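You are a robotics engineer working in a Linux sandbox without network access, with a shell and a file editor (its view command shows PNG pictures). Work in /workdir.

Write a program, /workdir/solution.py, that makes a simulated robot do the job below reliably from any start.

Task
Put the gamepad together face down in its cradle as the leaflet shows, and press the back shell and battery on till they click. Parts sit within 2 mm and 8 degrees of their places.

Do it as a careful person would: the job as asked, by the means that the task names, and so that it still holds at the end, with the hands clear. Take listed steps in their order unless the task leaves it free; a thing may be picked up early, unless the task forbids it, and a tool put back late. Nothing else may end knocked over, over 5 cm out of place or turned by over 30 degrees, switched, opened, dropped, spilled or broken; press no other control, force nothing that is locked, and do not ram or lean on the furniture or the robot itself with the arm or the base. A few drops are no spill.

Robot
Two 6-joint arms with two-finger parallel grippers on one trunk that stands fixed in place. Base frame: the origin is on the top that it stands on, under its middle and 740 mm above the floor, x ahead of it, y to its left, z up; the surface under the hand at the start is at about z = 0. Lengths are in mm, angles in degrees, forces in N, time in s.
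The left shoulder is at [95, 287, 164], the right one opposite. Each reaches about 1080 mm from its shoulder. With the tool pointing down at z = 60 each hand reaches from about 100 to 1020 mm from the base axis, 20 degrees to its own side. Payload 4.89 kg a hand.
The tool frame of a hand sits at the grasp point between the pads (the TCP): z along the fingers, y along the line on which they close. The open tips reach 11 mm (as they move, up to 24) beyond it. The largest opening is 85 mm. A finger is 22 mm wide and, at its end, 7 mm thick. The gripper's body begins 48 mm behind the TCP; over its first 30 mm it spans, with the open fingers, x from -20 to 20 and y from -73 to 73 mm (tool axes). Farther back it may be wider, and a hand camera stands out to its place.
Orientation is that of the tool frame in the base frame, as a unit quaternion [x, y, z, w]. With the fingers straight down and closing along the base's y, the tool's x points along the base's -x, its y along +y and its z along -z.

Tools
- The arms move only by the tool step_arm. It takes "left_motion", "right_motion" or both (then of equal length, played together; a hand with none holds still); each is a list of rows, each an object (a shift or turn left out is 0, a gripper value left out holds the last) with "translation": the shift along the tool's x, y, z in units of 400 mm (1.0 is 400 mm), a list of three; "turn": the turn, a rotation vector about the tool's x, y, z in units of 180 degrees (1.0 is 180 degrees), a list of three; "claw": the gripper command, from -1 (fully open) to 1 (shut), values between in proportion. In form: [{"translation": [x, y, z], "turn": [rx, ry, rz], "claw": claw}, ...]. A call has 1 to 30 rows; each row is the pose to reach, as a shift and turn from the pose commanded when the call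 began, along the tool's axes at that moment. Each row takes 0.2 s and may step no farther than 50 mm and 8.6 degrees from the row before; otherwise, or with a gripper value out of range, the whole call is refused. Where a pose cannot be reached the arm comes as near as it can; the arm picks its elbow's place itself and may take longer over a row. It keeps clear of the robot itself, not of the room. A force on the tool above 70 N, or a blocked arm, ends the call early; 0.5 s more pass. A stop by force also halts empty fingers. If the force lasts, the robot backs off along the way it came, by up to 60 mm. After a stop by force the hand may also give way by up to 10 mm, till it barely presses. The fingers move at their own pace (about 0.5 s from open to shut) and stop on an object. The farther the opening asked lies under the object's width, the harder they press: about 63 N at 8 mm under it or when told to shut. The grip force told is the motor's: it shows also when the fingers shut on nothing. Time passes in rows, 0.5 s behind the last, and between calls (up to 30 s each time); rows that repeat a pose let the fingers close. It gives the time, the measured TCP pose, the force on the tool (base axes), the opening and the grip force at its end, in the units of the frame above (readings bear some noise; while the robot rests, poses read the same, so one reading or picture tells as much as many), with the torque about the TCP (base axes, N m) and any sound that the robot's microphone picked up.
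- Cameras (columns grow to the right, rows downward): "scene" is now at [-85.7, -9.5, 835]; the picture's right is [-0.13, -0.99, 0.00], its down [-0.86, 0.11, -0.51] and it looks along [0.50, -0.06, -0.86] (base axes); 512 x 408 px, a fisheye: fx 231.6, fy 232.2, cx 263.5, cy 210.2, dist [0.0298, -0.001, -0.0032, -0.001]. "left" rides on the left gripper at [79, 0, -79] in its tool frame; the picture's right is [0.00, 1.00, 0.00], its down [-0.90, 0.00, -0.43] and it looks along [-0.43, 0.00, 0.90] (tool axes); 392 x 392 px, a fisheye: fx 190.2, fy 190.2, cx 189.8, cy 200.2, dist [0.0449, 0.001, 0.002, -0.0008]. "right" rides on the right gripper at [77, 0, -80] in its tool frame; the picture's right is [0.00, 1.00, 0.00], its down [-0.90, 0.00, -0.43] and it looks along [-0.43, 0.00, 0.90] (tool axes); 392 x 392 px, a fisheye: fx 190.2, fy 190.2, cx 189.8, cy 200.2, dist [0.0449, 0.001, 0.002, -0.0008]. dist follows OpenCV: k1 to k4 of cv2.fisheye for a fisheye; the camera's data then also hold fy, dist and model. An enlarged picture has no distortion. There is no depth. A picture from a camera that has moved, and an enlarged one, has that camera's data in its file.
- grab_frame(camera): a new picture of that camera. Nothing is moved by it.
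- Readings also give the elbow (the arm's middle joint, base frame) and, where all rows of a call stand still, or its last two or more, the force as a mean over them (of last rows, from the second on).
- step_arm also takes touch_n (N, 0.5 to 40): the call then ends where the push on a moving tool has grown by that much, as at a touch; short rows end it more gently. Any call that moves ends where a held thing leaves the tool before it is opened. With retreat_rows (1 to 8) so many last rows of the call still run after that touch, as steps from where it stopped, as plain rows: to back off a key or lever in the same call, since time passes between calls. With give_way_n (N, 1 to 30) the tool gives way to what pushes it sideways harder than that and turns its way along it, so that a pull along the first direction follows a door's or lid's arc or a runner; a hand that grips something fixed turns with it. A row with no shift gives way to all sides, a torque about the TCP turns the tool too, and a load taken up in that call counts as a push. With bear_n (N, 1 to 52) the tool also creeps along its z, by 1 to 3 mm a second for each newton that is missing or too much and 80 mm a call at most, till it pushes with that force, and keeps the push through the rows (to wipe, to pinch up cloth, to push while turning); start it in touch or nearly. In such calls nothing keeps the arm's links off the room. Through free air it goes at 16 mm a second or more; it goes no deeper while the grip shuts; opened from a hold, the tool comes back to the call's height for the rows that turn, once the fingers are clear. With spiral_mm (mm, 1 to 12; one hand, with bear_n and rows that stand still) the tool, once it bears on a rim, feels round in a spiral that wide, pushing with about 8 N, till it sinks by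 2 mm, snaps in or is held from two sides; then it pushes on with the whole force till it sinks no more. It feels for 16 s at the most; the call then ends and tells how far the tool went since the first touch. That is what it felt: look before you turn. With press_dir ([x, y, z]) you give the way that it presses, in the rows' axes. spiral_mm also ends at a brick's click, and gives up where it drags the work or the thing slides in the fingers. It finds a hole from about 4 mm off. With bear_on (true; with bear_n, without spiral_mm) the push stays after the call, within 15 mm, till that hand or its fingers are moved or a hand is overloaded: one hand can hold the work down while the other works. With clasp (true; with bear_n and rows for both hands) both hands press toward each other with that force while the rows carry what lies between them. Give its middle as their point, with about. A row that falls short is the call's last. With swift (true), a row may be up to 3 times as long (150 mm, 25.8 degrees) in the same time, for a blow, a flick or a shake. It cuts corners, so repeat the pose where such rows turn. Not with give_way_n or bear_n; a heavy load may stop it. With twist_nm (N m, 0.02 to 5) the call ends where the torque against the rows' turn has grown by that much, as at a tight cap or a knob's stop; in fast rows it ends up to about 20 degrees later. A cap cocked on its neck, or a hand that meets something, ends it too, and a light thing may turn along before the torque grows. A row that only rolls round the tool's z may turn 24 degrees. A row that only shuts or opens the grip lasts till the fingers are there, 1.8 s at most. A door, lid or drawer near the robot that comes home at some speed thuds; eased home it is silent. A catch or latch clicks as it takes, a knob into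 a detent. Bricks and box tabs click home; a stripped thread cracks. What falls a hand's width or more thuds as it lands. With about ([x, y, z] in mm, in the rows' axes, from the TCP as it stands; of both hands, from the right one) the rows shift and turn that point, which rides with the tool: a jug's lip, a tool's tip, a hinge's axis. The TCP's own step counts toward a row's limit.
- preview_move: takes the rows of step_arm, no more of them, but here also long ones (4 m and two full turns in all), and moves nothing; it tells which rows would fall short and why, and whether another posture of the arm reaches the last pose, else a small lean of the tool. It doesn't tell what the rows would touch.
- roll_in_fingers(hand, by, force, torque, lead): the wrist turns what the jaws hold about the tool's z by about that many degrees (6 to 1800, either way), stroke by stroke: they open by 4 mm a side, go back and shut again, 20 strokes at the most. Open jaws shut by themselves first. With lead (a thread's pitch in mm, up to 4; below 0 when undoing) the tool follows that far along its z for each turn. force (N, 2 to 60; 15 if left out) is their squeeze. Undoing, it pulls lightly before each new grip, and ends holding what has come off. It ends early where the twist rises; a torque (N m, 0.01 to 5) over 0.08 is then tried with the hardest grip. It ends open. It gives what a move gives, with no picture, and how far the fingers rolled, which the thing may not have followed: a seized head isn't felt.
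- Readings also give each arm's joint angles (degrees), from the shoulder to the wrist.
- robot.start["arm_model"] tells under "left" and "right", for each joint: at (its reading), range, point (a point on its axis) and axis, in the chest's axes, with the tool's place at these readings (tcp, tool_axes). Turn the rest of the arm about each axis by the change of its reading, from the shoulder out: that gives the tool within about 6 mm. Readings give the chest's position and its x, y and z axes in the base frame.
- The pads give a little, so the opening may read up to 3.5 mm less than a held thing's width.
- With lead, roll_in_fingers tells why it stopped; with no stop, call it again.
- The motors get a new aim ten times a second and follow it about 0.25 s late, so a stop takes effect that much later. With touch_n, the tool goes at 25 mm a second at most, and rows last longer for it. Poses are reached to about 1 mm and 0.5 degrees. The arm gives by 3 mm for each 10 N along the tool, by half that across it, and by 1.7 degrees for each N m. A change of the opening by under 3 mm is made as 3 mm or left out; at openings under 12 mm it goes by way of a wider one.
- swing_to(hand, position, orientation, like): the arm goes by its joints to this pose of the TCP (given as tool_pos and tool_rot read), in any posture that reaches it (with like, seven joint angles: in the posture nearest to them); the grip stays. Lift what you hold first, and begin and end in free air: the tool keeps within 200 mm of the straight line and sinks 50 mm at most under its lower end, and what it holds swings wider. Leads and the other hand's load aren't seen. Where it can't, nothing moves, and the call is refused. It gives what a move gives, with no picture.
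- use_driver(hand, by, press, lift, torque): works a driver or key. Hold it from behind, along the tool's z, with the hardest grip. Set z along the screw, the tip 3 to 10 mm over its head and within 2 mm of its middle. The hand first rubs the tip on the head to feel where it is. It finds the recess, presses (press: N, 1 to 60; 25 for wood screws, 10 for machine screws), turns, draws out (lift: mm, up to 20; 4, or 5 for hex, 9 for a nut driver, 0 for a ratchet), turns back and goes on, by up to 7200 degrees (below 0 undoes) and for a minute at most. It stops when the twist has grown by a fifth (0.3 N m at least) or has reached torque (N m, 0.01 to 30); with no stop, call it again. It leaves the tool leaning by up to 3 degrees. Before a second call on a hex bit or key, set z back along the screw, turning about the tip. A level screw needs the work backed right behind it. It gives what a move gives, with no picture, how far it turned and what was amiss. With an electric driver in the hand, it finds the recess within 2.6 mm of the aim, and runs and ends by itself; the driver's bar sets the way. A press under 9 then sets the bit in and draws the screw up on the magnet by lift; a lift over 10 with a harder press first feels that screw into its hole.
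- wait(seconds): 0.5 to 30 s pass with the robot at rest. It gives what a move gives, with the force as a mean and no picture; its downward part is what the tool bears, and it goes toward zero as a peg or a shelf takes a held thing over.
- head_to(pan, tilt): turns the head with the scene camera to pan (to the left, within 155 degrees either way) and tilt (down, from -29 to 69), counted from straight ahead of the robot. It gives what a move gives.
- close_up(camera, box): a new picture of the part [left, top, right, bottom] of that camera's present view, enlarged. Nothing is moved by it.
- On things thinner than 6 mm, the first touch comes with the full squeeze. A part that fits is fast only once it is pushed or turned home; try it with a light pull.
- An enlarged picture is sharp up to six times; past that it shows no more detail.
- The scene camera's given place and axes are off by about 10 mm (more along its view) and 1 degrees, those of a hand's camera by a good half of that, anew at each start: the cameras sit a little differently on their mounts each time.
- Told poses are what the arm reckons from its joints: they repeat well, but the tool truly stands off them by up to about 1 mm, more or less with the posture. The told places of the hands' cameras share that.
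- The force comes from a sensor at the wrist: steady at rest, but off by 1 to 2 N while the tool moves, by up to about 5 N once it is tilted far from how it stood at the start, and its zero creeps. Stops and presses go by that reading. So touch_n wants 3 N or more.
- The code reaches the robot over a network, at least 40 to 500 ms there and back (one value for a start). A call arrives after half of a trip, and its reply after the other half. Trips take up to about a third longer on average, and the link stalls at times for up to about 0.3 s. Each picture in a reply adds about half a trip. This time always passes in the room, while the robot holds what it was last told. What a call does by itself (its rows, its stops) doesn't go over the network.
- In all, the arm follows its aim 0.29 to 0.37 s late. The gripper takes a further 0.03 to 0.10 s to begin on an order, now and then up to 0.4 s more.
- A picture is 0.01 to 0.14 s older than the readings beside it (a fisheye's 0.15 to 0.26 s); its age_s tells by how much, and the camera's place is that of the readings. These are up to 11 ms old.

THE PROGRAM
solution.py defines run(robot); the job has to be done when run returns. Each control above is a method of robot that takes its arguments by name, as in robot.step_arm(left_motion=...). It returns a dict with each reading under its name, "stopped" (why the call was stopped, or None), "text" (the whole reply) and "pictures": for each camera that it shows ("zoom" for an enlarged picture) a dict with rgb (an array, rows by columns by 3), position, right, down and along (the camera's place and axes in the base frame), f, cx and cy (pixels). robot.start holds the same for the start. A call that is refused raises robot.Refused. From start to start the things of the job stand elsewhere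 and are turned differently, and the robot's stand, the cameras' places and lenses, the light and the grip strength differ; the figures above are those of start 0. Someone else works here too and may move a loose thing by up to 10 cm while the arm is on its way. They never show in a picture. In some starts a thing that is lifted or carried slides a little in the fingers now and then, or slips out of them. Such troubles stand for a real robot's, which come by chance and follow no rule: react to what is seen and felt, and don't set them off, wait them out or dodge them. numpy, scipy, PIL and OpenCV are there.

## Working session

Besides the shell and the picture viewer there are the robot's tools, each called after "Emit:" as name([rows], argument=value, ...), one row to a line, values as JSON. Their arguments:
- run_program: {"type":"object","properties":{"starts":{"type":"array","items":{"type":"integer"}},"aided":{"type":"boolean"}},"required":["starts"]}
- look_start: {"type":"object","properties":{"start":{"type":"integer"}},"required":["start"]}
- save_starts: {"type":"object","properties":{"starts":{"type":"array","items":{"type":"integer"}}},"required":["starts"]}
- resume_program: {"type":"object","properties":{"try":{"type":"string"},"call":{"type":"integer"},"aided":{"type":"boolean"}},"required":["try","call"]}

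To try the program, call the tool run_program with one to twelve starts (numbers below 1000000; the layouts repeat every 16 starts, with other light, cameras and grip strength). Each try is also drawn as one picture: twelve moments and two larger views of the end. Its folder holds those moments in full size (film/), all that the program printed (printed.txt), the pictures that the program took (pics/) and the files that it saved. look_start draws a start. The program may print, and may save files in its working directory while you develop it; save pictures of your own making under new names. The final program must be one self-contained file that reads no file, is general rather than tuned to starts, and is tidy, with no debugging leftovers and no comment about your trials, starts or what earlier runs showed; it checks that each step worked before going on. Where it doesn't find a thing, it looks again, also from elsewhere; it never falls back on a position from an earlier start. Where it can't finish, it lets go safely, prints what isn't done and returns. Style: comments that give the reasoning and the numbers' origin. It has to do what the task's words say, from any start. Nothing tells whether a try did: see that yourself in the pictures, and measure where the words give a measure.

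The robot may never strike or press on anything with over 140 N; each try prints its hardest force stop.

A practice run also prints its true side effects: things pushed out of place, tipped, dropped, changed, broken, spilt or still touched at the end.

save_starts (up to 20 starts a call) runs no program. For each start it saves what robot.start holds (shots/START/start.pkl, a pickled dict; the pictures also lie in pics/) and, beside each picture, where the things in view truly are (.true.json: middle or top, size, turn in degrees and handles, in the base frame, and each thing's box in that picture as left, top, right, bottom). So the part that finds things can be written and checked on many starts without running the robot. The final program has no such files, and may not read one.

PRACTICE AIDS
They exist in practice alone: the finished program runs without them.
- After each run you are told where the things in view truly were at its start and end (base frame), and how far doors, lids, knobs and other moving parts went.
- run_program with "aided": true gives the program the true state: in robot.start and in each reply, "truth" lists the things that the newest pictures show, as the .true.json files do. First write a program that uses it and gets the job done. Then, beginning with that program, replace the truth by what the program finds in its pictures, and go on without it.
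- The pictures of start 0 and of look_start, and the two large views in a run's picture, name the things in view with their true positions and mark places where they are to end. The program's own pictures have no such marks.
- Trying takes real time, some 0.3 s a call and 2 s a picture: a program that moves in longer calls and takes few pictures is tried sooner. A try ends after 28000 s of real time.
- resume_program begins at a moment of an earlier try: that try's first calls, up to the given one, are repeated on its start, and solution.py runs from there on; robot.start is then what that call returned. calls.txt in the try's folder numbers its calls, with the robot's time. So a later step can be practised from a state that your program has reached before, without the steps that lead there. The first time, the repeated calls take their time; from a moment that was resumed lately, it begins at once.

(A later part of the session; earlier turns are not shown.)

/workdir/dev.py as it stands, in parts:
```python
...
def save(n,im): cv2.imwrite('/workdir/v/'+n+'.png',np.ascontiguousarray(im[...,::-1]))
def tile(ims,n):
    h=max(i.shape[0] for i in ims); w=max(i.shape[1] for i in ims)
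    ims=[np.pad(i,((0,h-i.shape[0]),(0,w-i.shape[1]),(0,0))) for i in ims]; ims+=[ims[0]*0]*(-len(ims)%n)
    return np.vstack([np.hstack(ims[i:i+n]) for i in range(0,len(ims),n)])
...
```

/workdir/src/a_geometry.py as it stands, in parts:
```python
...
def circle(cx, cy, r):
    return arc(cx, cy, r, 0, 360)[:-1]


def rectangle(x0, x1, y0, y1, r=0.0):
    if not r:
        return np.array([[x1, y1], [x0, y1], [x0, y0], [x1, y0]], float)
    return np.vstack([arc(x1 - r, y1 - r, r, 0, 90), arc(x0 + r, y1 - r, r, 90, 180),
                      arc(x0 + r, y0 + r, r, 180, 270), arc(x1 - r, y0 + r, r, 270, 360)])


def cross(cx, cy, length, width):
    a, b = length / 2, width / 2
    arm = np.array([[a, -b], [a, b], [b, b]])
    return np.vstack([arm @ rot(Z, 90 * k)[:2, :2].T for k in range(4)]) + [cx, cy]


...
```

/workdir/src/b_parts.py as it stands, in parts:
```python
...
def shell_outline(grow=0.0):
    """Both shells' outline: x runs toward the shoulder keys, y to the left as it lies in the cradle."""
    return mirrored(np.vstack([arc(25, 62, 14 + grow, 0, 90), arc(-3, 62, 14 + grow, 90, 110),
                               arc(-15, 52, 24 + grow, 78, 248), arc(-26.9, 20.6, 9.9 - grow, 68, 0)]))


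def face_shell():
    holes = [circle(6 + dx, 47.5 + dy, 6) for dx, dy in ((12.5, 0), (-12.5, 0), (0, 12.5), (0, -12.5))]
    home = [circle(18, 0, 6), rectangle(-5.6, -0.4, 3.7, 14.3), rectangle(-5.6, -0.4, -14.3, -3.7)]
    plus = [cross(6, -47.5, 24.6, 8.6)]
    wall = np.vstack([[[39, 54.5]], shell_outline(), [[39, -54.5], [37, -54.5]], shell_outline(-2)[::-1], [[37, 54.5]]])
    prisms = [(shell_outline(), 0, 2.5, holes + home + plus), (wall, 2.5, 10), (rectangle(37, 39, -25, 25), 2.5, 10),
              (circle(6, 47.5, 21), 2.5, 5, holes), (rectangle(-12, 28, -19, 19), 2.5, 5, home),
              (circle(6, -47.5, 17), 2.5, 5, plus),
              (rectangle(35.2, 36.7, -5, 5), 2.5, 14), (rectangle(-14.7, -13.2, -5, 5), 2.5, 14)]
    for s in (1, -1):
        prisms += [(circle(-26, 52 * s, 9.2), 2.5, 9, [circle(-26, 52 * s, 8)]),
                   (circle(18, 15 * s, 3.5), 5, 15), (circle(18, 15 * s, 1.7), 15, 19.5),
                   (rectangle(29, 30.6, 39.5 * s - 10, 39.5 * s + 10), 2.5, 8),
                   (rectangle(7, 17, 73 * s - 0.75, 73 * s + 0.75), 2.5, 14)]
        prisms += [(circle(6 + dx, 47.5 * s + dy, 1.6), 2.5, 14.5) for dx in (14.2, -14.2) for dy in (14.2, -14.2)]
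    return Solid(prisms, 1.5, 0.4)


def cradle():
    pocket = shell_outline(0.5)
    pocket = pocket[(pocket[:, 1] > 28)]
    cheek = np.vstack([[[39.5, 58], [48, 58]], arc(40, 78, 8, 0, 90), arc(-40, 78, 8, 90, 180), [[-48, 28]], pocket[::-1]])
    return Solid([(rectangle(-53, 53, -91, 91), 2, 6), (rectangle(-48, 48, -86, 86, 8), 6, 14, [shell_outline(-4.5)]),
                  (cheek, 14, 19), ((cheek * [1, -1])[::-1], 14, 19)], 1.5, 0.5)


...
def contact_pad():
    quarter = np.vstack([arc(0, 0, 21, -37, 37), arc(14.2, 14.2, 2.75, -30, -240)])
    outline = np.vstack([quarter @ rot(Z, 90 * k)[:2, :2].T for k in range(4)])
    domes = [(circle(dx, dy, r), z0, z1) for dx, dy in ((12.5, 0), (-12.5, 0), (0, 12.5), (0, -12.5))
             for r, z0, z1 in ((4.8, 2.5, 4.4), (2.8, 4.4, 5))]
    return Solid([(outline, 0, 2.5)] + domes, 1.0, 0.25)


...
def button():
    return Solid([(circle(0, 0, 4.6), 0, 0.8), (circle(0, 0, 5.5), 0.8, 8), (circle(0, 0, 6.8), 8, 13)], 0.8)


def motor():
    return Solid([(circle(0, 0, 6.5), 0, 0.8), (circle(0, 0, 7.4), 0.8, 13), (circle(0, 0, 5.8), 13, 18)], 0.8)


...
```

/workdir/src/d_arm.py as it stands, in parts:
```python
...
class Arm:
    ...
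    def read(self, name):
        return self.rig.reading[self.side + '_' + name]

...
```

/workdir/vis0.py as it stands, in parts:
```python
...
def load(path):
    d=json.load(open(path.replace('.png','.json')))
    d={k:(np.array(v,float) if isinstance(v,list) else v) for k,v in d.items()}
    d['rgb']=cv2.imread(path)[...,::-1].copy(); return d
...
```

```bash
cd /workdir && cat m1.py; cat cal0.py; cat t1.py; python3 - <<'E'
import json,pickle
d=pickle.load(open('shots/2/start.pkl','rb'))
print(d.keys())
import glob
for f in glob.glob('shots/2/pics/*'): print(f)
t=json.load(open(glob.glob('shots/2/pics/*scene*true.json')[0]))
print(json.dumps(t)[:5000])
E
```

```text
from dev import *
import sys
C=pickle.load(open('C6.pkl','rb')); D=pickle.load(open('C7.pkl','rb'))
ims=[];ims2=[]
for name,S,T,src,ways in [('face',face_shell(),flat(401,214,16,10),C,UPRIGHT),('cradle',cradle(),flat(255,-10,10),C,LYING),('back',back_shell(),flat(395,-210,10),C,LYING),('board',circuit_board(),flat(300,-210,20),C,LYING),('pads',contact_pad(),flat(228,-145,19),C,LYING),('batt',battery(),flat(436,-56,10,-5),C,LYING),
  ('motor',motor(),flat(300,154,10),C,LYING),('pink',button(),flat(240,262,10),D,LYING),('cross',cross_key(),flat(87,-21,0,145),D,LYING),('strip',menu_strip(),flat(101,209,0,91),D,LYING),('key',shoulder_key(),flat(242,193,10,132),D,LYING)]:
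    if len(sys.argv)>1 and name not in sys.argv: continue
    pics=[P(d) for d in src[name]]
    f=fit_pose(pics,S,T,ways); print(name,show(f.T),'%.2f'%f.support)
    dims(pics,S,f.T,minn=25)
    k={'face':4,'cradle':2,'back':2,'board':4}.get(name,1)
    ims.append(draw(pics[k],[(S,f.T)],1.1,1.4) if src is C and name!='motor' else draw(pics[k],[(S,f.T)],2.0,1.6,88))
save('a',tile(ims,4))
import pickle,sys
from vis0 import *
from scipy.optimize import least_squares
from scipy.spatial.transform import Rotation as Rot
def apply(p,x):
    q=dict(p); A=np.stack([p['right'],p['down'],p['along']],1)
    u,_,vt=np.linalg.svd(A); A=u@vt
    q['position']=p['position']-np.array([-1.61,-.4,-.48])+A@x[:3]; B=A@Rot.from_rotvec(np.radians(x[3:6])).as_matrix()
    q['right'],q['down'],q['along']=B.T; return q
def ray(p,uv):
    d=p['along']+(uv[:,:1]-p['cx'])/p['f']*p['right']+(uv[:,1:]-p['cy'])/p['f']*p['down']; return d/np.linalg.norm(d,axis=1)[:,None]
def dots(p):
    im=p['rgb'].astype(np.float32); y=cv2.GaussianBlur(im[...,1]-im[...,2],(0,0),1.2)
    bg=cv2.medianBlur(np.clip(y+128,0,255).astype(np.uint8),21).astype(np.float32)-128
    d=y-bg; n,l,st,c=cv2.connectedComponentsWithStats((d>30).astype(np.uint8))
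    o=[]
    for i in range(1,n):
        if 12<st[i,4]<90 and bg[int(c[i,1]),int(c[i,0])]<-12:
            w=(d-25)*(l==i); ys,xs=np.nonzero(l==i); w=w[ys,xs]; o.append([xs@w/w.sum(),ys@w/w.sum()])
    return np.array(o).reshape(-1,2)
if __name__=='__main__':
    z=pickle.load(open('runs/006_start2/z.pkl','rb'))['board']
    D=[dots(p) for p in z]; print([len(d) for d in D],[round(p['f']) for p in z])
    from scipy.spatial import cKDTree
    def onpl(p,uv,h):
        r=ray(p,uv); return (p['position']+r*((h-p['position'][2])/r[:,2])[:,None])[:,:2]
    x=np.array([0,0,-12.,0,0,0,21.6])
    ref=np.vstack([onpl(apply(z[i],x),D[i],x[6]) for i in (0,1)]); own=np.array([0]*len(D[0])+[1]*len(D[1])); idx=np.r_[np.arange(len(D[0])),np.arange(len(D[1]))]
    T=cKDTree(ref); M=[]
    for i in range(2,len(z)):
        if len(D[i])<5: continue
        q=onpl(apply(z[i],x),D[i],x[6]); best=None
        for dx in np.arange(-16,16,.5):
            for dy in np.arange(-16,16,.5):
                d,j=T.query(q+[dx,dy]); s=(d<.8).sum()
                if best is None or s>best[0]: best=(s,dx,dy,d,j)
        k=np.nonzero(best[3]<.8)[0]
        if best[0]>10: M+=[(i,a,own[best[4][a]],idx[best[4][a]]) for a in k]
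    M=np.array(M)
    def res(x):
        Q=[onpl(apply(p,x),d,x[6]) for p,d in zip(z,D)]
        return np.concatenate([Q[i][a]-Q[j][b] for i,a,j,b in M])
    s=least_squares(lambda x:np.r_[res(x),100*(x[2]+10.3)],x,loss='soft_l1',f_scale=.1); s.fun=s.fun[:-1]; print(s.x.round(2),np.median(abs(s.fun)))
    r=s.fun.reshape(-1,2)
    for i in np.unique(M[:,0]): print(i,np.median(r[M[:,0]==i],0).round(2),end='; ')
    np.save('cal2.npy',s.x)
def run(robot):
    b=Bot(robot)
    b.move('left',[520,400,400]); b.swing('left',135)
    print(b.last['left_tool_pos'],b.last['left_joint angles'],b.last['left_elbow'])
    b.move('right',[380,-20,330]); b.move('right',[370,60,150],DOWN)
    for q,yaw in [([122,306,30],180),([122,306,30],90),([46,171,30],170),([87,-21,30],170),([87,-21,30],0),([12,283,30],170)]:
        p0,R0=b.meas('right'); q=np.array(q,float); R=Rz(yaw)@DOWN
        r=robot.preview_move(right_motion=b.rows('right',[(p0,Rz(yaw/2)@DOWN),(p0,R),(q+[0,0,120],R),(q,R)]))
        print(q,yaw,r['text'][:600],[k for k in r if not k.startswith(('left','right','chest'))])
    for w in (85,56,40,30,20,13,0):
        b.move('right',[370,60,42],DOWN,w=w,hold=3)
        b.shot('right','fing',[b.meas('right')[0]+[0,0,-18]],25 if w<40 else 40)
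        r=b.move('right',[370,60,15],step=2,touch_n=3)
        print(w,r['right_grip_width'],r['right_tool_pos'],r['right_force'],r['stopped'])
    print(r['text'][:300])
    b.move('right',[370,60,60],w=85)
    for name,q in dict(key=[242,193,15],pink=[240,262,16],motor2=[283,307,8],green=[177,200,6],key2=[161,134,5],strip=[101,209,6],white=[122,306,7],cross=[87,-21,6]).items():
        views=[(70,25),(70,-30),(130,-30)] if q[0]>150 else [(170,10),(170,-30),(130,-25)]
        for yaw,pitch in views:
            b.look('right',q,175,yaw,pitch,12); b.shot('right',name,[q],25)
    pickle.dump(b.out,open('z.pkl','wb'))
    b.move('right',[300,0,300])
dict_keys(['stopped', 'text', 't', 'left_tool_pos', 'left_tool_rot', 'left_force', 'left_ft_torque', 'left_grip_width', 'left_grip_force', 'left_joint angles', 'left_elbow', 'right_tool_pos', 'right_tool_rot', 'right_force', 'right_ft_torque', 'right_grip_width', 'right_grip_force', 'right_joint angles', 'right_elbow', 'chest position', 'chest axes', 'head pan, tilt', 'pictures', 'arm_model'])
shots/2/pics/000_scene.png
shots/2/pics/000_left.json
shots/2/pics/000_left.png
shots/2/pics/000_scene.json
shots/2/pics/000_scene.true.json
shots/2/pics/000_right.true.json
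shots/2/pics/000_right.png
shots/2/pics/000_left.true.json
shots/2/pics/000_right.json
{"time_s": 0.0, "things": [{"name": "gamepad face shell", "centre": [401.0, 214.0, 26.0], "size": [152.0, 78.0, 20.0], "yaw": -80.0, "tilt": 0, "foot_top_z": [16.0, 36.0], "box": [203, 234, 240, 254]}, {"name": "green gamepad button", "centre": [177.0, 200.0, 6.0], "size": [14.0, 14.0, 13.0], "yaw": 86.0, "tilt": 0, "foot_top_z": [0.0, 13.0]}, {"name": "pink gamepad button", "centre": [240.0, 262.0, 16.0], "size": [14.0, 14.0, 13.0], "yaw": -132.0, "tilt": 0, "foot_top_z": [10.0, 23.0]}, {"name": "blue gamepad button", "centre": [138.0, 31.0, 6.0], "size": [14.0, 14.0, 13.0], "yaw": -74.0, "tilt": 0, "foot_top_z": [0.0, 13.0]}, {"name": "white gamepad button", "centre": [122.0, 306.0, 7.0], "size": [14.0, 14.0, 13.0], "yaw": 137.0, "tilt": 80, "foot_top_z": [-4.0, 17.0]}, {"name": "menu key strip", "centre": [101.0, 209.0, 6.0], "size": [32.0, 12.0, 12.0], "yaw": 1.0, "tilt": 0, "foot_top_z": [0.0, 12.0]}, {"name": "shoulder key", "centre": [161.0, 134.0, 5.0], "size": [36.0, 12.0, 10.0], "yaw": -176.0, "tilt": 0, "foot_top_z": [0.0, 10.0]}, {"name": "shoulder key", "centre": [242.0, 193.0, 15.0], "size": [36.0, 12.0, 10.0], "yaw": 42.0, "tilt": 0, "foot_top_z": [10.0, 20.0]}, {"name": "small vibration motor", "centre": [283.0, 307.0, 8.0], "size": [15.0, 15.0, 18.0], "yaw": 4.0, "tilt": 90, "foot_top_z": [-3.0, 18.0]}, {"name": "small vibration motor", "centre": [300.0, 154.0, 19.0], "size": [15.0, 15.0, 18.0], "yaw": -108.0, "tilt": 0, "foot_top_z": [10.0, 28.0]}, {"name": "rubber contact pad", "centre": [228.0, -145.0, 21.0], "size": [41.0, 41.0, 5.0], "yaw": -90.0, "tilt": 0, "foot_top_z": [19.0, 24.0], "box": [303, 282, 316, 294]}, {"name": "rubber contact pad", "centre": [228.0,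 -210.0, 21.0], "size": [41.0, 41.0, 5.0], "yaw": -90.0, "tilt": 0, "foot_top_z": [19.0, 24.0], "box": [321, 282, 332, 294]}, {"name": "gamepad circuit board", "centre": [300.0, -210.0, 23.0], "size": [132.0, 40.0, 5.0], "yaw": -90.0, "tilt": 0, "foot_top_z": [20.0, 25.0], "box": [309, 264, 342, 276]}, {"name": "gamepad back shell", "centre": [395.0, -210.0, 19.0], "size": [152.0, 78.0, 18.0], "yaw": -90.0, "tilt": 0, "foot_top_z": [10.0, 28.0], "box": [304, 241, 341, 261]}, {"name": "clip-on battery", "centre": [436.0, -56.0, 17.0], "size": [56.0, 32.0, 14.0], "yaw": 85.0, "tilt": 0, "foot_top_z": [10.0, 24.0], "box": [280, 235, 294, 245]}, {"name": "gamepad leaflet", "centre": [613.0, -20.0, 133.0], "size": [420.0, 193.0, 265.0], "yaw": -88.0, "tilt": 0, "foot_top_z": [0.0, 265.0], "box": [230, 158, 331, 227]}]}
```

View /workdir/start0/pics/000_scene.png

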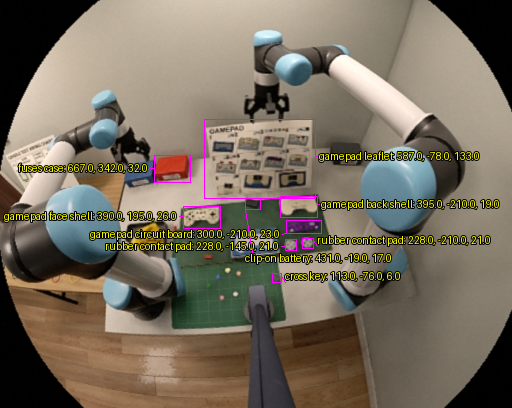

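View /workdir/v/a.png

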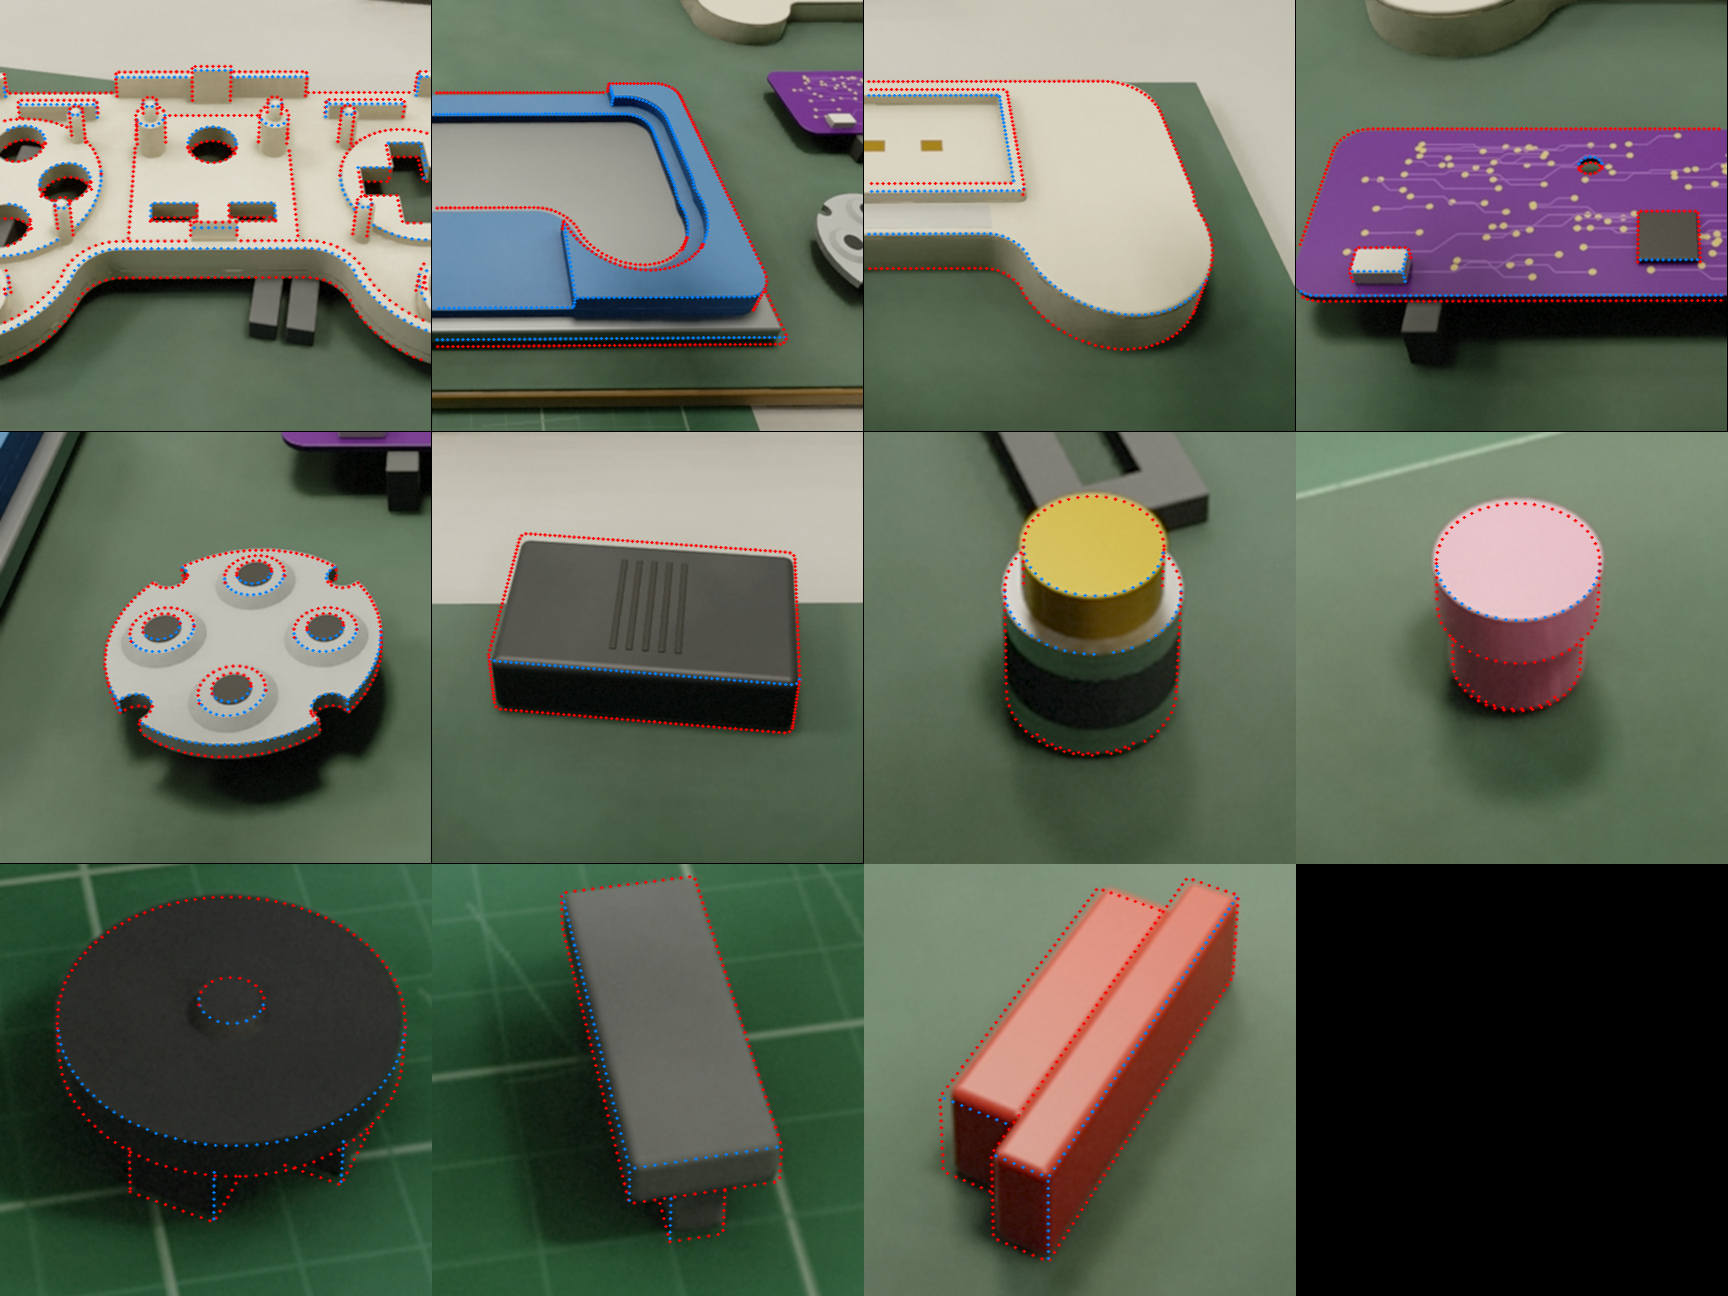

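```bash
cd /workdir && python3 - <<'E'
from dev import *
ims=[]
for k in range(16):
    d=pickle.load(open(f'shots/{k}/start.pkl','rb'))
    im=d['pictures']['scene']['rgb']
    c=cv2.resize(im[110:340,140:380],None,fx=2,fy=2,interpolation=cv2.INTER_CUBIC).copy()
    cv2.putText(c,str(k),(5,25),0,0.9,(255,0,0),2)
    ims.append(c)
save('a',tile(ims,4))
E
python3 - <<'E'
import json,glob
for k in range(16):
    names=set()
    for f in glob.glob(f'/workdir/shots/{k}/pics/*true.json'):
        for t in json.load(open(f))['things']: names.add(t['name'])
    print(k,sorted(n.replace('gamepad ','') for n in names))
E
```

```text
0 ['back shell', 'blue button', 'circuit board', 'clip-on battery', 'cross key', 'face shell', 'fuses case', 'leaflet', 'menu key strip', 'orange button', 'rubber contact pad', 'shoulder key', 'small vibration motor']
1 ['back shell', 'circuit board', 'clip-on battery', 'cross key', 'face shell', 'fuses case', 'hinges case', 'kit board', 'leaflet', 'menu key strip', 'pink button', 'rubber contact pad', 'shoulder key', 'small vibration motor', 'springs case']
2 ['back shell', 'blue button', 'circuit board', 'clip-on battery', 'face shell', 'green button', 'leaflet', 'menu key strip', 'pink button', 'rubber contact pad', 'shoulder key', 'small vibration motor', 'white button']
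3 ['back shell', 'blue button', 'circuit board', 'cross key', 'face shell', 'green button', 'menu key strip', 'orange button', 'pink button', 'rubber contact pad', 'shoulder key', 'small vibration motor', 'white button']
4 ['back shell', 'blue button', 'circuit board', 'clip-on battery', 'cross key', 'duster', 'face shell', 'green button', 'leaflet', 'orange button', 'pink button', 'rubber contact pad', 'shoulder key', 'small vibration motor']
5 ['back shell', 'blue button', 'circuit board', 'clip-on battery', 'cross key', 'face shell', 'fuses case', 'leaflet', 'orange button', 'rubber contact pad', 'shoulder key', 'small vibration motor', 'springs case', 'white button']
6 ['back shell', 'circuit board', 'clip-on battery', 'cross key', 'face shell', 'fuses case', 'green button', 'menu key strip', 'orange button', 'pink button', 'rubber contact pad', 'shoulder key', 'small vibration motor', 'white button']
7 ['back shell', 'circuit board', 'clip-on battery', 'cradle', 'duster', 'face shell', 'fuses case', 'kit board', 'leaflet', 'menu key strip', 'orange button', 'rubber contact pad', 'small vibration motor', 'springs case']
8 ['back shell', 'circuit board', 'clip-on battery', 'cross key', 'face shell', 'fuses case', 'green button', 'leaflet', 'menu key strip', 'rubber contact pad', 'shoulder key', 'small vibration motor', 'springs case']
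9 ['back shell', 'blue button', 'circuit board', 'cross key', 'face shell', 'green button', 'menu key strip', 'orange button', 'pink button', 'rubber contact pad', 'shoulder key', 'small vibration motor', 'white button']
10 ['back shell', 'circuit board', 'clip-on battery', 'cradle', 'cross key', 'face shell', 'fuses case', 'green button', 'kit board', 'leaflet', 'menu key strip', 'rubber contact pad', 'small vibration motor', 'springs case']
11 ['back shell', 'blue button', 'circuit board', 'cross key', 'face shell', 'green button', 'menu key strip', 'orange button', 'pink button', 'rubber contact pad', 'shoulder key', 'small vibration motor', 'white button']
12 ['back shell', 'circuit board', 'clip-on battery', 'cradle', 'duster', 'face shell', 'fuses case', 'green button', 'kit board', 'leaflet', 'rubber contact pad', 'shoulder key', 'small vibration motor', 'springs case']
13 ['back shell', 'blue button', 'circuit board', 'clip-on battery', 'cross key', 'face shell', 'fuses case', 'leaflet', 'orange button', 'pink button', 'rubber contact pad', 'shoulder key', 'small vibration motor', 'white button']
14 ['back shell', 'blue button', 'circuit board', 'clip-on battery', 'cross key', 'face shell', 'green button', 'leaflet', 'menu key strip', 'orange button', 'rubber contact pad', 'shoulder key', 'small vibration motor']
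15 ['back shell', 'blue button', 'circuit board', 'clip-on battery', 'face shell', 'fuses case', 'kit board', 'leaflet', 'pink button', 'rubber contact pad', 'shoulder key', 'small vibration motor', 'springs case', 'white button']
```

View /workdir/v/a.png

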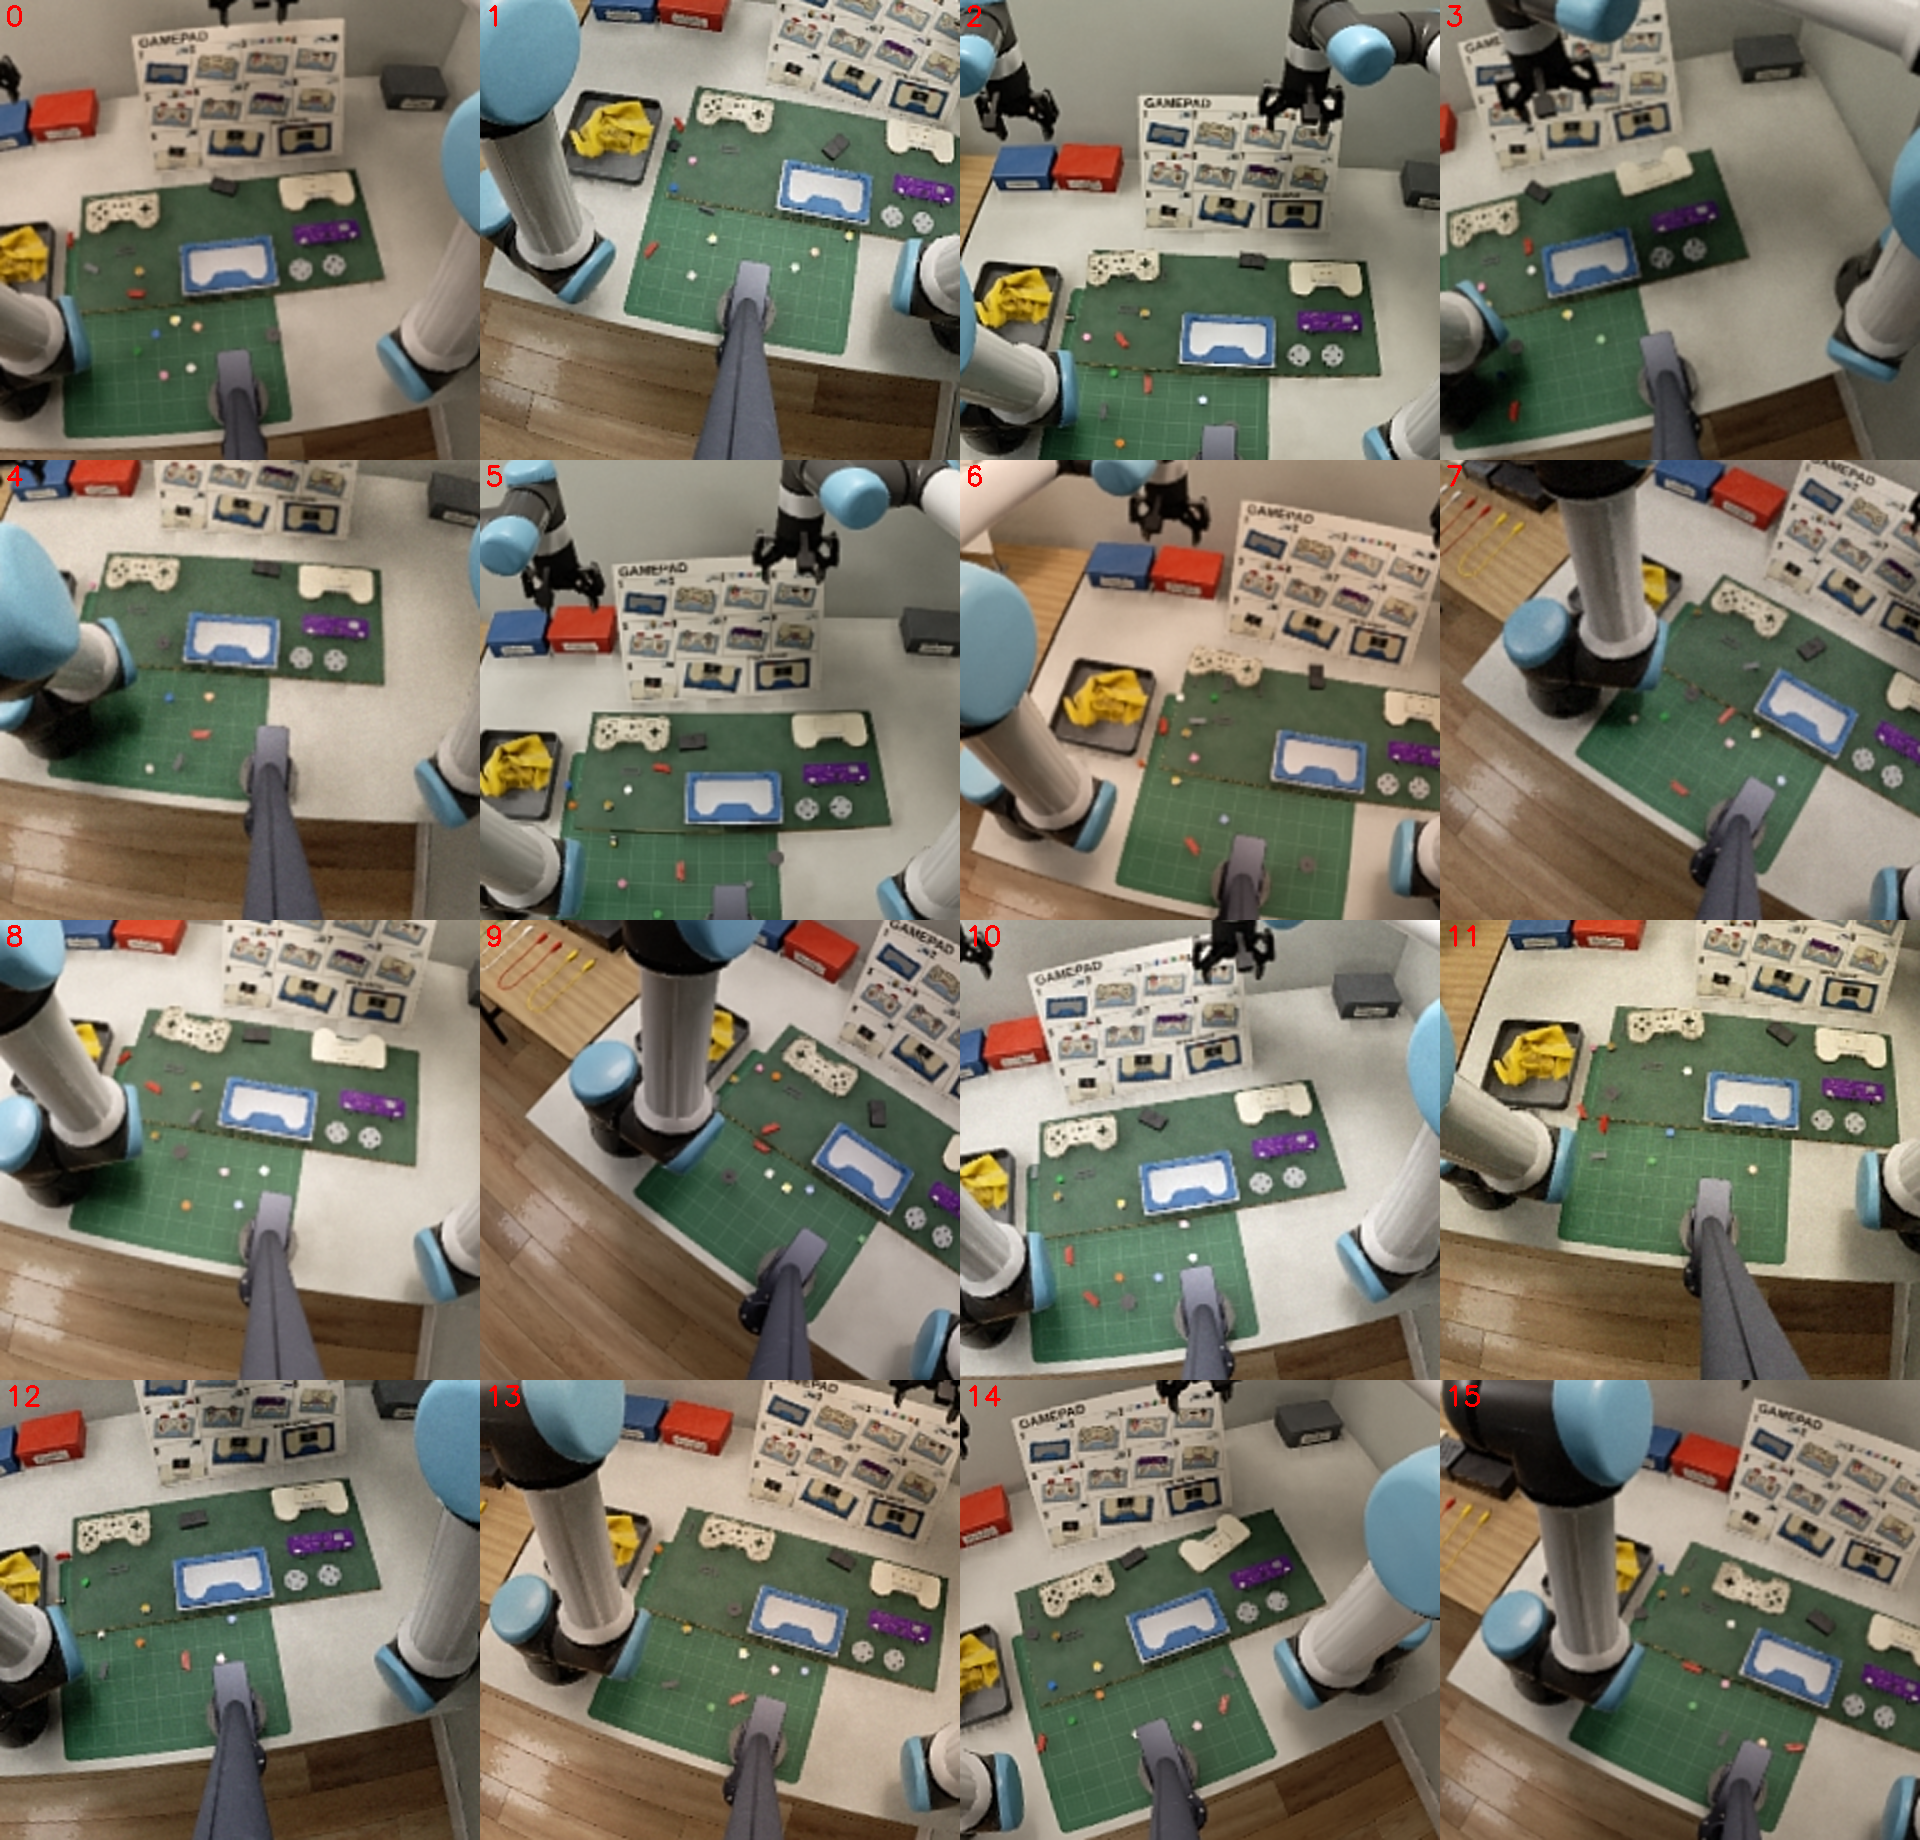

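```bash
cd /workdir && python3 - <<'E'
import re
s=open('src/b_parts.py').read()
s=s.replace("47.5 + dy, 6)","48 + dy, 6)").replace("cross(6, -47.5,","cross(6, -48,").replace("circle(6, 47.5, 21), 2.5, 5,","circle(6, 48, 21), 2.5, 5.4,")
s=s.replace("-19, 19), 2.5, 5,","-19, 19), 2.5, 5.4,").replace("circle(6, -47.5, 17), 2.5, 5,","circle(6, -48, 17), 2.5, 5.4,")
s=s.replace("(wall, 2.5, 10), (rectangle(37, 39, -25, 25), 2.5, 10)","(wall, 2.5, 10.2), (rectangle(37, 39, -25, 25), 2.5, 10.2)")
s=s.replace("(circle(-26, 52 * s, 9.2), 2.5, 9, [circle(-26, 52 * s, 8)])","(circle(-26.3, 52.8 * s, 9.2), 2.5, 8, [circle(-26.3, 52.8 * s, 8)])")
s=s.replace("39.5 * s - 10, 39.5 * s + 10","40 * s - 10, 40 * s + 10").replace("47.5 * s + dy","48 * s + dy").replace("15, 19.5)","15, 20)")
s=s.replace("6, 14, [shell_outline(-4.5)]","6, 13, [shell_outline(-5)]").replace("(cheek, 14, 19), ((cheek * [1, -1])[::-1], 14, 19)","(cheek, 13, 19), ((cheek * [1, -1])[::-1], 13, 19)")
s=s.replace("((4.8, 2.5, 4.4), (2.8, 4.4, 5))","((5, 2.5, 4.3), (2.8, 4.3, 4.5))")
s=s.replace("(circle(0, 0, 5.5), 0.8, 8), (circle(0, 0, 6.8), 8, 13)","(circle(0, 0, 5.6), 0.8, 8), (circle(0, 0, 7), 8, 13)")
s=s.replace("(circle(0, 0, 7.4), 0.8, 13), (circle(0, 0, 5.8), 13, 18)","(circle(0, 0, 7.5), 0.8, 13.2), (circle(0, 0, 6), 13.2, 18)")
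open('src/b_parts.py','w').write(s)
E
python3 m1.py; python3 - <<'E'
import json,glob
seen={}
for f in glob.glob('/workdir/shots/*/pics/*true.json'):
    for t in json.load(open(f))['things']:
        if t['name'] not in seen: seen[t['name']]=t; print(t)
E
```

```text
face [400.66 214.38  16.4 ] yaw 10.5 tilt 0.0 0.42
 B c0,0 z0.0 s78x152 -> 0.1 0.0 -0.4 g-0.21 s0.6
 B c-6,48 z0.0 s12x12 -> -0.1 -0.1 0.5 g0.04 s0.4
 B c6,60 z0.0 s12x12 -> -0.1 -0.1 0.5 g0.05 s0.4
 B c18,-0 z0.0 s12x12 -> -0.0 0.0 0.2 g-0.24 s0.5
 B c-3,9 z0.0 s5x11 -> 0.0 0.1 0.3 g-0.07 s0.6
 B c-3,-9 z0.0 s5x11 -> 0.0 -0.1 0.6 g-0.03 s0.5
 B c6,-48 z0.0 s25x25 -> 0.1 0.2 0.2 g-0.15 s0.6
 T c0,0 z10.2 s78x152 -> 0.0 0.0 -0.2 g0.05 s0.3
 T c38,0 z10.2 s2x50 -> 0.0 0.5 -0.2 g-0.01 s0.4
 T c6,48 z5.4 s42x42 -> -0.0 -0.2 -0.1 g-0.01 s0.3
 T c19,48 z5.4 s12x12 -> -0.0 -0.2 -0.1 g-0.00 s0.4
 T c-6,48 z5.4 s12x12 -> 0.0 -0.2 -0.1 g-0.01 s0.5
 T c6,60 z5.4 s12x12 -> 0.0 -0.3 0.1 g0.01 s0.4
 T c-14,0 z14.0 s2x10 -> -0.1 -0.8 0.5 g0.10 s0.3
 T c-26,53 z8.0 s18x18 -> -0.1 -0.0 0.2 g0.33 s0.3
 T c18,15 z20.0 s3x3 -> -1.2 0.2 0.5 g-0.73 s0.2
 T c30,40 z8.0 s2x20 -> -0.9 -0.3 -0.2 g-0.77 s0.4
 T c12,73 z14.0 s10x2 -> 1.1 -0.6 -0.2 g-0.11 s0.3
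 T c20,62 z14.5 s3x3 -> -0.1 -0.0 0.0 g-0.52 s0.2
 T c20,34 z14.5 s3x3 -> 0.0 -0.2 0.9 g-0.58 s0.2
 T c-8,62 z14.5 s3x3 -> 0.1 -0.2 0.4 g-0.59 s0.3
 T c-8,34 z14.5 s3x3 -> 0.0 -0.1 0.3 g-0.58 s0.2
 T c-26,-53 z8.0 s18x18 -> -0.2 -0.1 0.2 g0.31 s0.4
 T c18,-15 z20.0 s3x3 -> -1.0 0.2 0.5 g-0.74 s0.3
 T c30,-40 z8.0 s2x20 -> -0.1 -0.2 -1.6 g-0.03 s0.3
 T c12,-73 z14.0 s10x2 -> 0.2 -0.2 0.3 g0.36 s0.3
 T c20,-34 z14.5 s3x3 -> -0.0 0.2 0.3 g-0.58 s0.3
 T c20,-62 z14.5 s3x3 -> -0.1 0.3 0.5 g-0.53 s0.3
 T c-8,-34 z14.5 s3x3 -> 0.1 0.1 0.3 g-0.60 s0.2
 T c-8,-62 z14.5 s3x3 -> 0.1 0.5 0.5 g-0.34 s0.2
cradle [254.69  -9.79  10.  ] yaw 0.3 tilt 0.0 0.33
 T c0,0 z6.0 s106x182 -> 0.1 -1.7 1.5 g-1.50 s0.4
 B c0,0 z2.0 s106x182 -> -0.7 0.5 -0.3 g0.23 s0.4
 T c0,0 z13.0 s68x142 -> 0.1 0.0 -0.3 g-1.01 s0.4
back [ 394.81 -209.64   10.  ] yaw 0.3 tilt 0.0 0.40
 T c0,0 z14.0 s78x152 -> 0.0 -0.1 -0.3 g-0.11 s0.4
 T c12,0 z18.0 s33x57 -> 0.1 -0.0 -0.2 g-0.28 s0.2
board [ 299.85 -209.71   20.  ] yaw 0.4 tilt 0.0 0.53
 T c0,0 z1.6 s40x132 -> 0.0 -0.1 -0.3 g-0.02 s0.5
 B c0,0 z0.0 s40x132 -> 0.0 0.0 1.3 g0.01 s0.7
 T c10,15 z1.6 s4x4 -> 0.1 0.1 -0.4 g0.01 s0.5
 B c10,15 z0.0 s4x4 -> 0.1 0.1 1.3 g0.05 s0.7
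 T c10,-15 z1.6 s4x4 -> 0.1 0.0 -0.3 g0.00 s0.5
 B c10,-15 z0.0 s4x4 -> 0.1 0.1 1.2 g-0.01 s0.6
 T c4,-36 z4.0 s13x18 -> 0.1 0.0 -0.3 g-0.11 s0.4
 T c-8,0 z2.8 s11x11 -> 0.0 0.0 -0.3 g0.11 s0.4
 T c-15,50 z5.0 s5x9 -> 0.0 0.0 -0.4 g-0.01 s0.5
 T c-15,-50 z5.0 s5x9 -> 0.0 0.0 -0.3 g0.07 s0.5
pads [ 227.61 -144.71   19.  ] yaw 0.3 tilt 0.0 0.49
 T c-0,-0 z2.5 s42x42 -> 0.1 -0.1 0.2 g0.14 s0.5
batt [436.14 -55.55  10.  ] yaw -5.3 tilt 0.0 0.27
 T c0,0 z14.0 s32x56 -> -0.4 -0.1 -1.1 g-0.19 s0.4
 B c0,0 z0.0 s32x56 -> 0.9 -0.4 -3.2 g-1.18 s0.5
motor [299.52 154.33  10.  ] yaw 0.3 tilt 0.0 0.53
 T c-0,0 z13.2 s15x15 -> -0.1 -0.3 0.3 g0.10 s0.5
 B c-0,0 z0.8 s15x15 -> 0.2 -0.3 -0.6 g-0.36 s0.3
 T c-0,0 z18.0 s12x12 -> -0.1 -0.2 0.3 g0.04 s0.5
pink [239.23 262.31  10.  ] yaw 1.6 tilt 0.0 0.55
 B c-0,0 z0.8 s11x11 -> 0.1 -0.3 0.8 g0.22 s0.6
 T c0,0 z13.0 s14x14 -> 0.0 -0.1 0.3 g0.08 s0.6
 B c0,0 z8.0 s14x14 -> 0.0 0.0 0.2 g-0.02 s0.4
cross [ 86.67 -20.51   0.  ] yaw 145.2 tilt 0.0 0.35
 B c-0,-0 z0.0 s24x24 -> -0.2 0.2 0.8 g-0.09 s0.2
 T c-0,0 z11.5 s29x29 -> -0.1 -0.0 0.2 g0.00 s0.4
 T c-0,0 z13.0 s5x5 -> -0.1 -0.1 -0.1 g-0.17 s0.3
strip [100.79 209.34   0.  ] yaw 91.1 tilt 0.0 0.35
 B c0,-9 z0.0 s4x10 -> 0.2 -0.4 2.1 g0.18 s0.3
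 T c0,0 z12.0 s12x32 -> 0.1 -0.1 -0.1 g-0.18 s0.4
key [240.87 193.91  10.  ] yaw 132.4 tilt 0.0 0.33
 T c-4,0 z10.0 s5x36 -> 0.2 -0.0 0.0 g-0.15 s0.3
 B c-4,0 z0.0 s5x36 -> -0.3 0.2 1.3 g0.12 s0.5
 T c3,0 z9.0 s7x28 -> -0.1 -0.1 0.6 g-0.04 s0.4
 B c3,0 z0.0 s7x28 -> -0.7 0.1 -0.3 g0.02 s0.6
{'name': 'gamepad face shell', 'centre': [390.0, 295.0, 26.0], 'size': [152.0, 78.0, 20.0], 'yaw': -90.0, 'tilt': 0, 'foot_top_z': [16.0, 36.0], 'box': [145, 210, 180, 235]}
{'name': 'cross key', 'centre': [128.0, 259.0, 6.0], 'size': [29.0, 29.0, 13.0], 'yaw': 19.0, 'tilt': 0, 'foot_top_z': [0.0, 13.0], 'box': [174, 280, 182, 288]}
{'name': 'orange gamepad button', 'centre': [225.0, 357.0, 16.0], 'size': [14.0, 14.0, 13.0], 'yaw': 26.0, 'tilt': 0, 'foot_top_z': [10.0, 23.0]}
{'name': 'green gamepad button', 'centre': [106.0, 98.0, 6.0], 'size': [14.0, 14.0, 13.0], 'yaw': -147.0, 'tilt': 0, 'foot_top_z': [0.0, 13.0]}
{'name': 'pink gamepad button', 'centre': [254.0, 311.0, 16.0], 'size': [14.0, 14.0, 13.0], 'yaw': -140.0, 'tilt': 0, 'foot_top_z': [10.0, 23.0]}
{'name': 'blue gamepad button', 'centre': [81.0, 296.0, 6.0], 'size': [14.0, 14.0, 13.0], 'yaw': -139.0, 'tilt': 0, 'foot_top_z': [0.0, 13.0]}
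{'name': 'white gamepad button', 'centre': [265.0, 204.0, 16.0], 'size': [14.0, 14.0, 13.0], 'yaw': -40.0, 'tilt': 0, 'foot_top_z': [10.0, 23.0]}
{'name': 'menu key strip', 'centre': [228.0, 406.0, 5.0], 'size': [32.0, 12.0, 12.0], 'yaw': 117.0, 'tilt': 62, 'foot_top_z': [-3.0, 13.0]}
{'name': 'shoulder key', 'centre': [318.0, 206.0, 15.0], 'size': [36.0, 12.0, 10.0], 'yaw': 177.0, 'tilt': 0, 'foot_top_z': [10.0, 20.0]}
{'name': 'small vibration motor', 'centre': [166.0, 150.0, 9.0], 'size': [15.0, 15.0, 18.0], 'yaw': -78.0, 'tilt': 0, 'foot_top_z': [0.0, 18.0]}
{'name': 'rubber contact pad', 'centre': [228.0, -45.0, 21.0], 'size': [41.0, 41.0, 5.0], 'yaw': -90.0, 'tilt': 0, 'foot_top_z': [19.0, 24.0], 'box': [246, 234, 256, 244]}
{'name': 'gamepad circuit board', 'centre': [300.0, -110.0, 23.0], 'size': [132.0, 40.0, 5.0], 'yaw': -90.0, 'tilt': 0, 'foot_top_z': [20.0, 25.0], 'box': [246, 210, 280, 227]}
{'name': 'gamepad back shell', 'centre': [421.0, -74.0, 19.0], 'size': [152.0, 78.0, 18.0], 'yaw': 96.0, 'tilt': 0, 'foot_top_z': [10.0, 28.0], 'box': [228, 184, 266, 209]}
{'name': 'clip-on battery', 'centre': [413.0, 90.0, 17.0], 'size': [56.0, 32.0, 14.0], 'yaw': 97.0, 'tilt': 0, 'foot_top_z': [10.0, 24.0], 'box': [261, 164, 276, 172]}
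{'name': 'gamepad leaflet', 'centre': [589.0, -22.0, 133.0], 'size': [420.0, 193.0, 265.0], 'yaw': -87.0, 'tilt': 0, 'foot_top_z': [0.0, 265.0], 'box': [250, 83, 367, 167]}
{'name': 'springs case', 'centre': [660.0, 560.0, 32.0], 'size': [154.0, 104.0, 64.0], 'yaw': -87.0, 'tilt': 0, 'foot_top_z': [0.0, 64.0], 'box': [168, 100, 201, 127]}
{'name': 'fuses case', 'centre': [667.0, 392.0, 32.0], 'size': [154.0, 104.0, 64.0], 'yaw': -92.0, 'tilt': 0, 'foot_top_z': [0.0, 64.0], 'box': [196, 101, 234, 129]}
{'name': 'gamepad kit board', 'centre': [320.0, -10.0, 10.0], 'size': [600.0, 260.0, 20.0], 'yaw': -90.0, 'tilt': 0, 'foot_top_z': [0.0, 20.0], 'box': [251, 167, 402, 297]}
{'name': 'gamepad cradle', 'centre': [255.0, -10.0, 20.0], 'size': [180.0, 104.0, 19.0], 'yaw': -90.0, 'tilt': 0, 'foot_top_z': [10.0, 29.0], 'box': [296, 215, 350, 261]}
{'name': 'duster', 'centre': [299.0, 435.0, 23.0], 'corners': [[233.0, 476.0, 38.0], [312.0, 347.0, 24.0], [378.0, 398.0, 28.0], [287.0, 523.0, 25.0]], 'top_z': 60.0, 'own_corners': [[287.0, 523.0, 25.0], [280.0, 437.0, 5.0], [260.0, 379.0, 10.0], [378.0, 436.0, 6.0]], 'lies_open': 0.19, 'box': [241, 163, 255, 186]}
{'name': 'hinges case', 'centre': [657.0, -615.0, 32.0], 'size': [154.0, 104.0, 64.0], 'yaw': -95.0, 'tilt': 0, 'foot_top_z': [0.0, 64.0], 'box': [400, 133, 434, 167]}
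```

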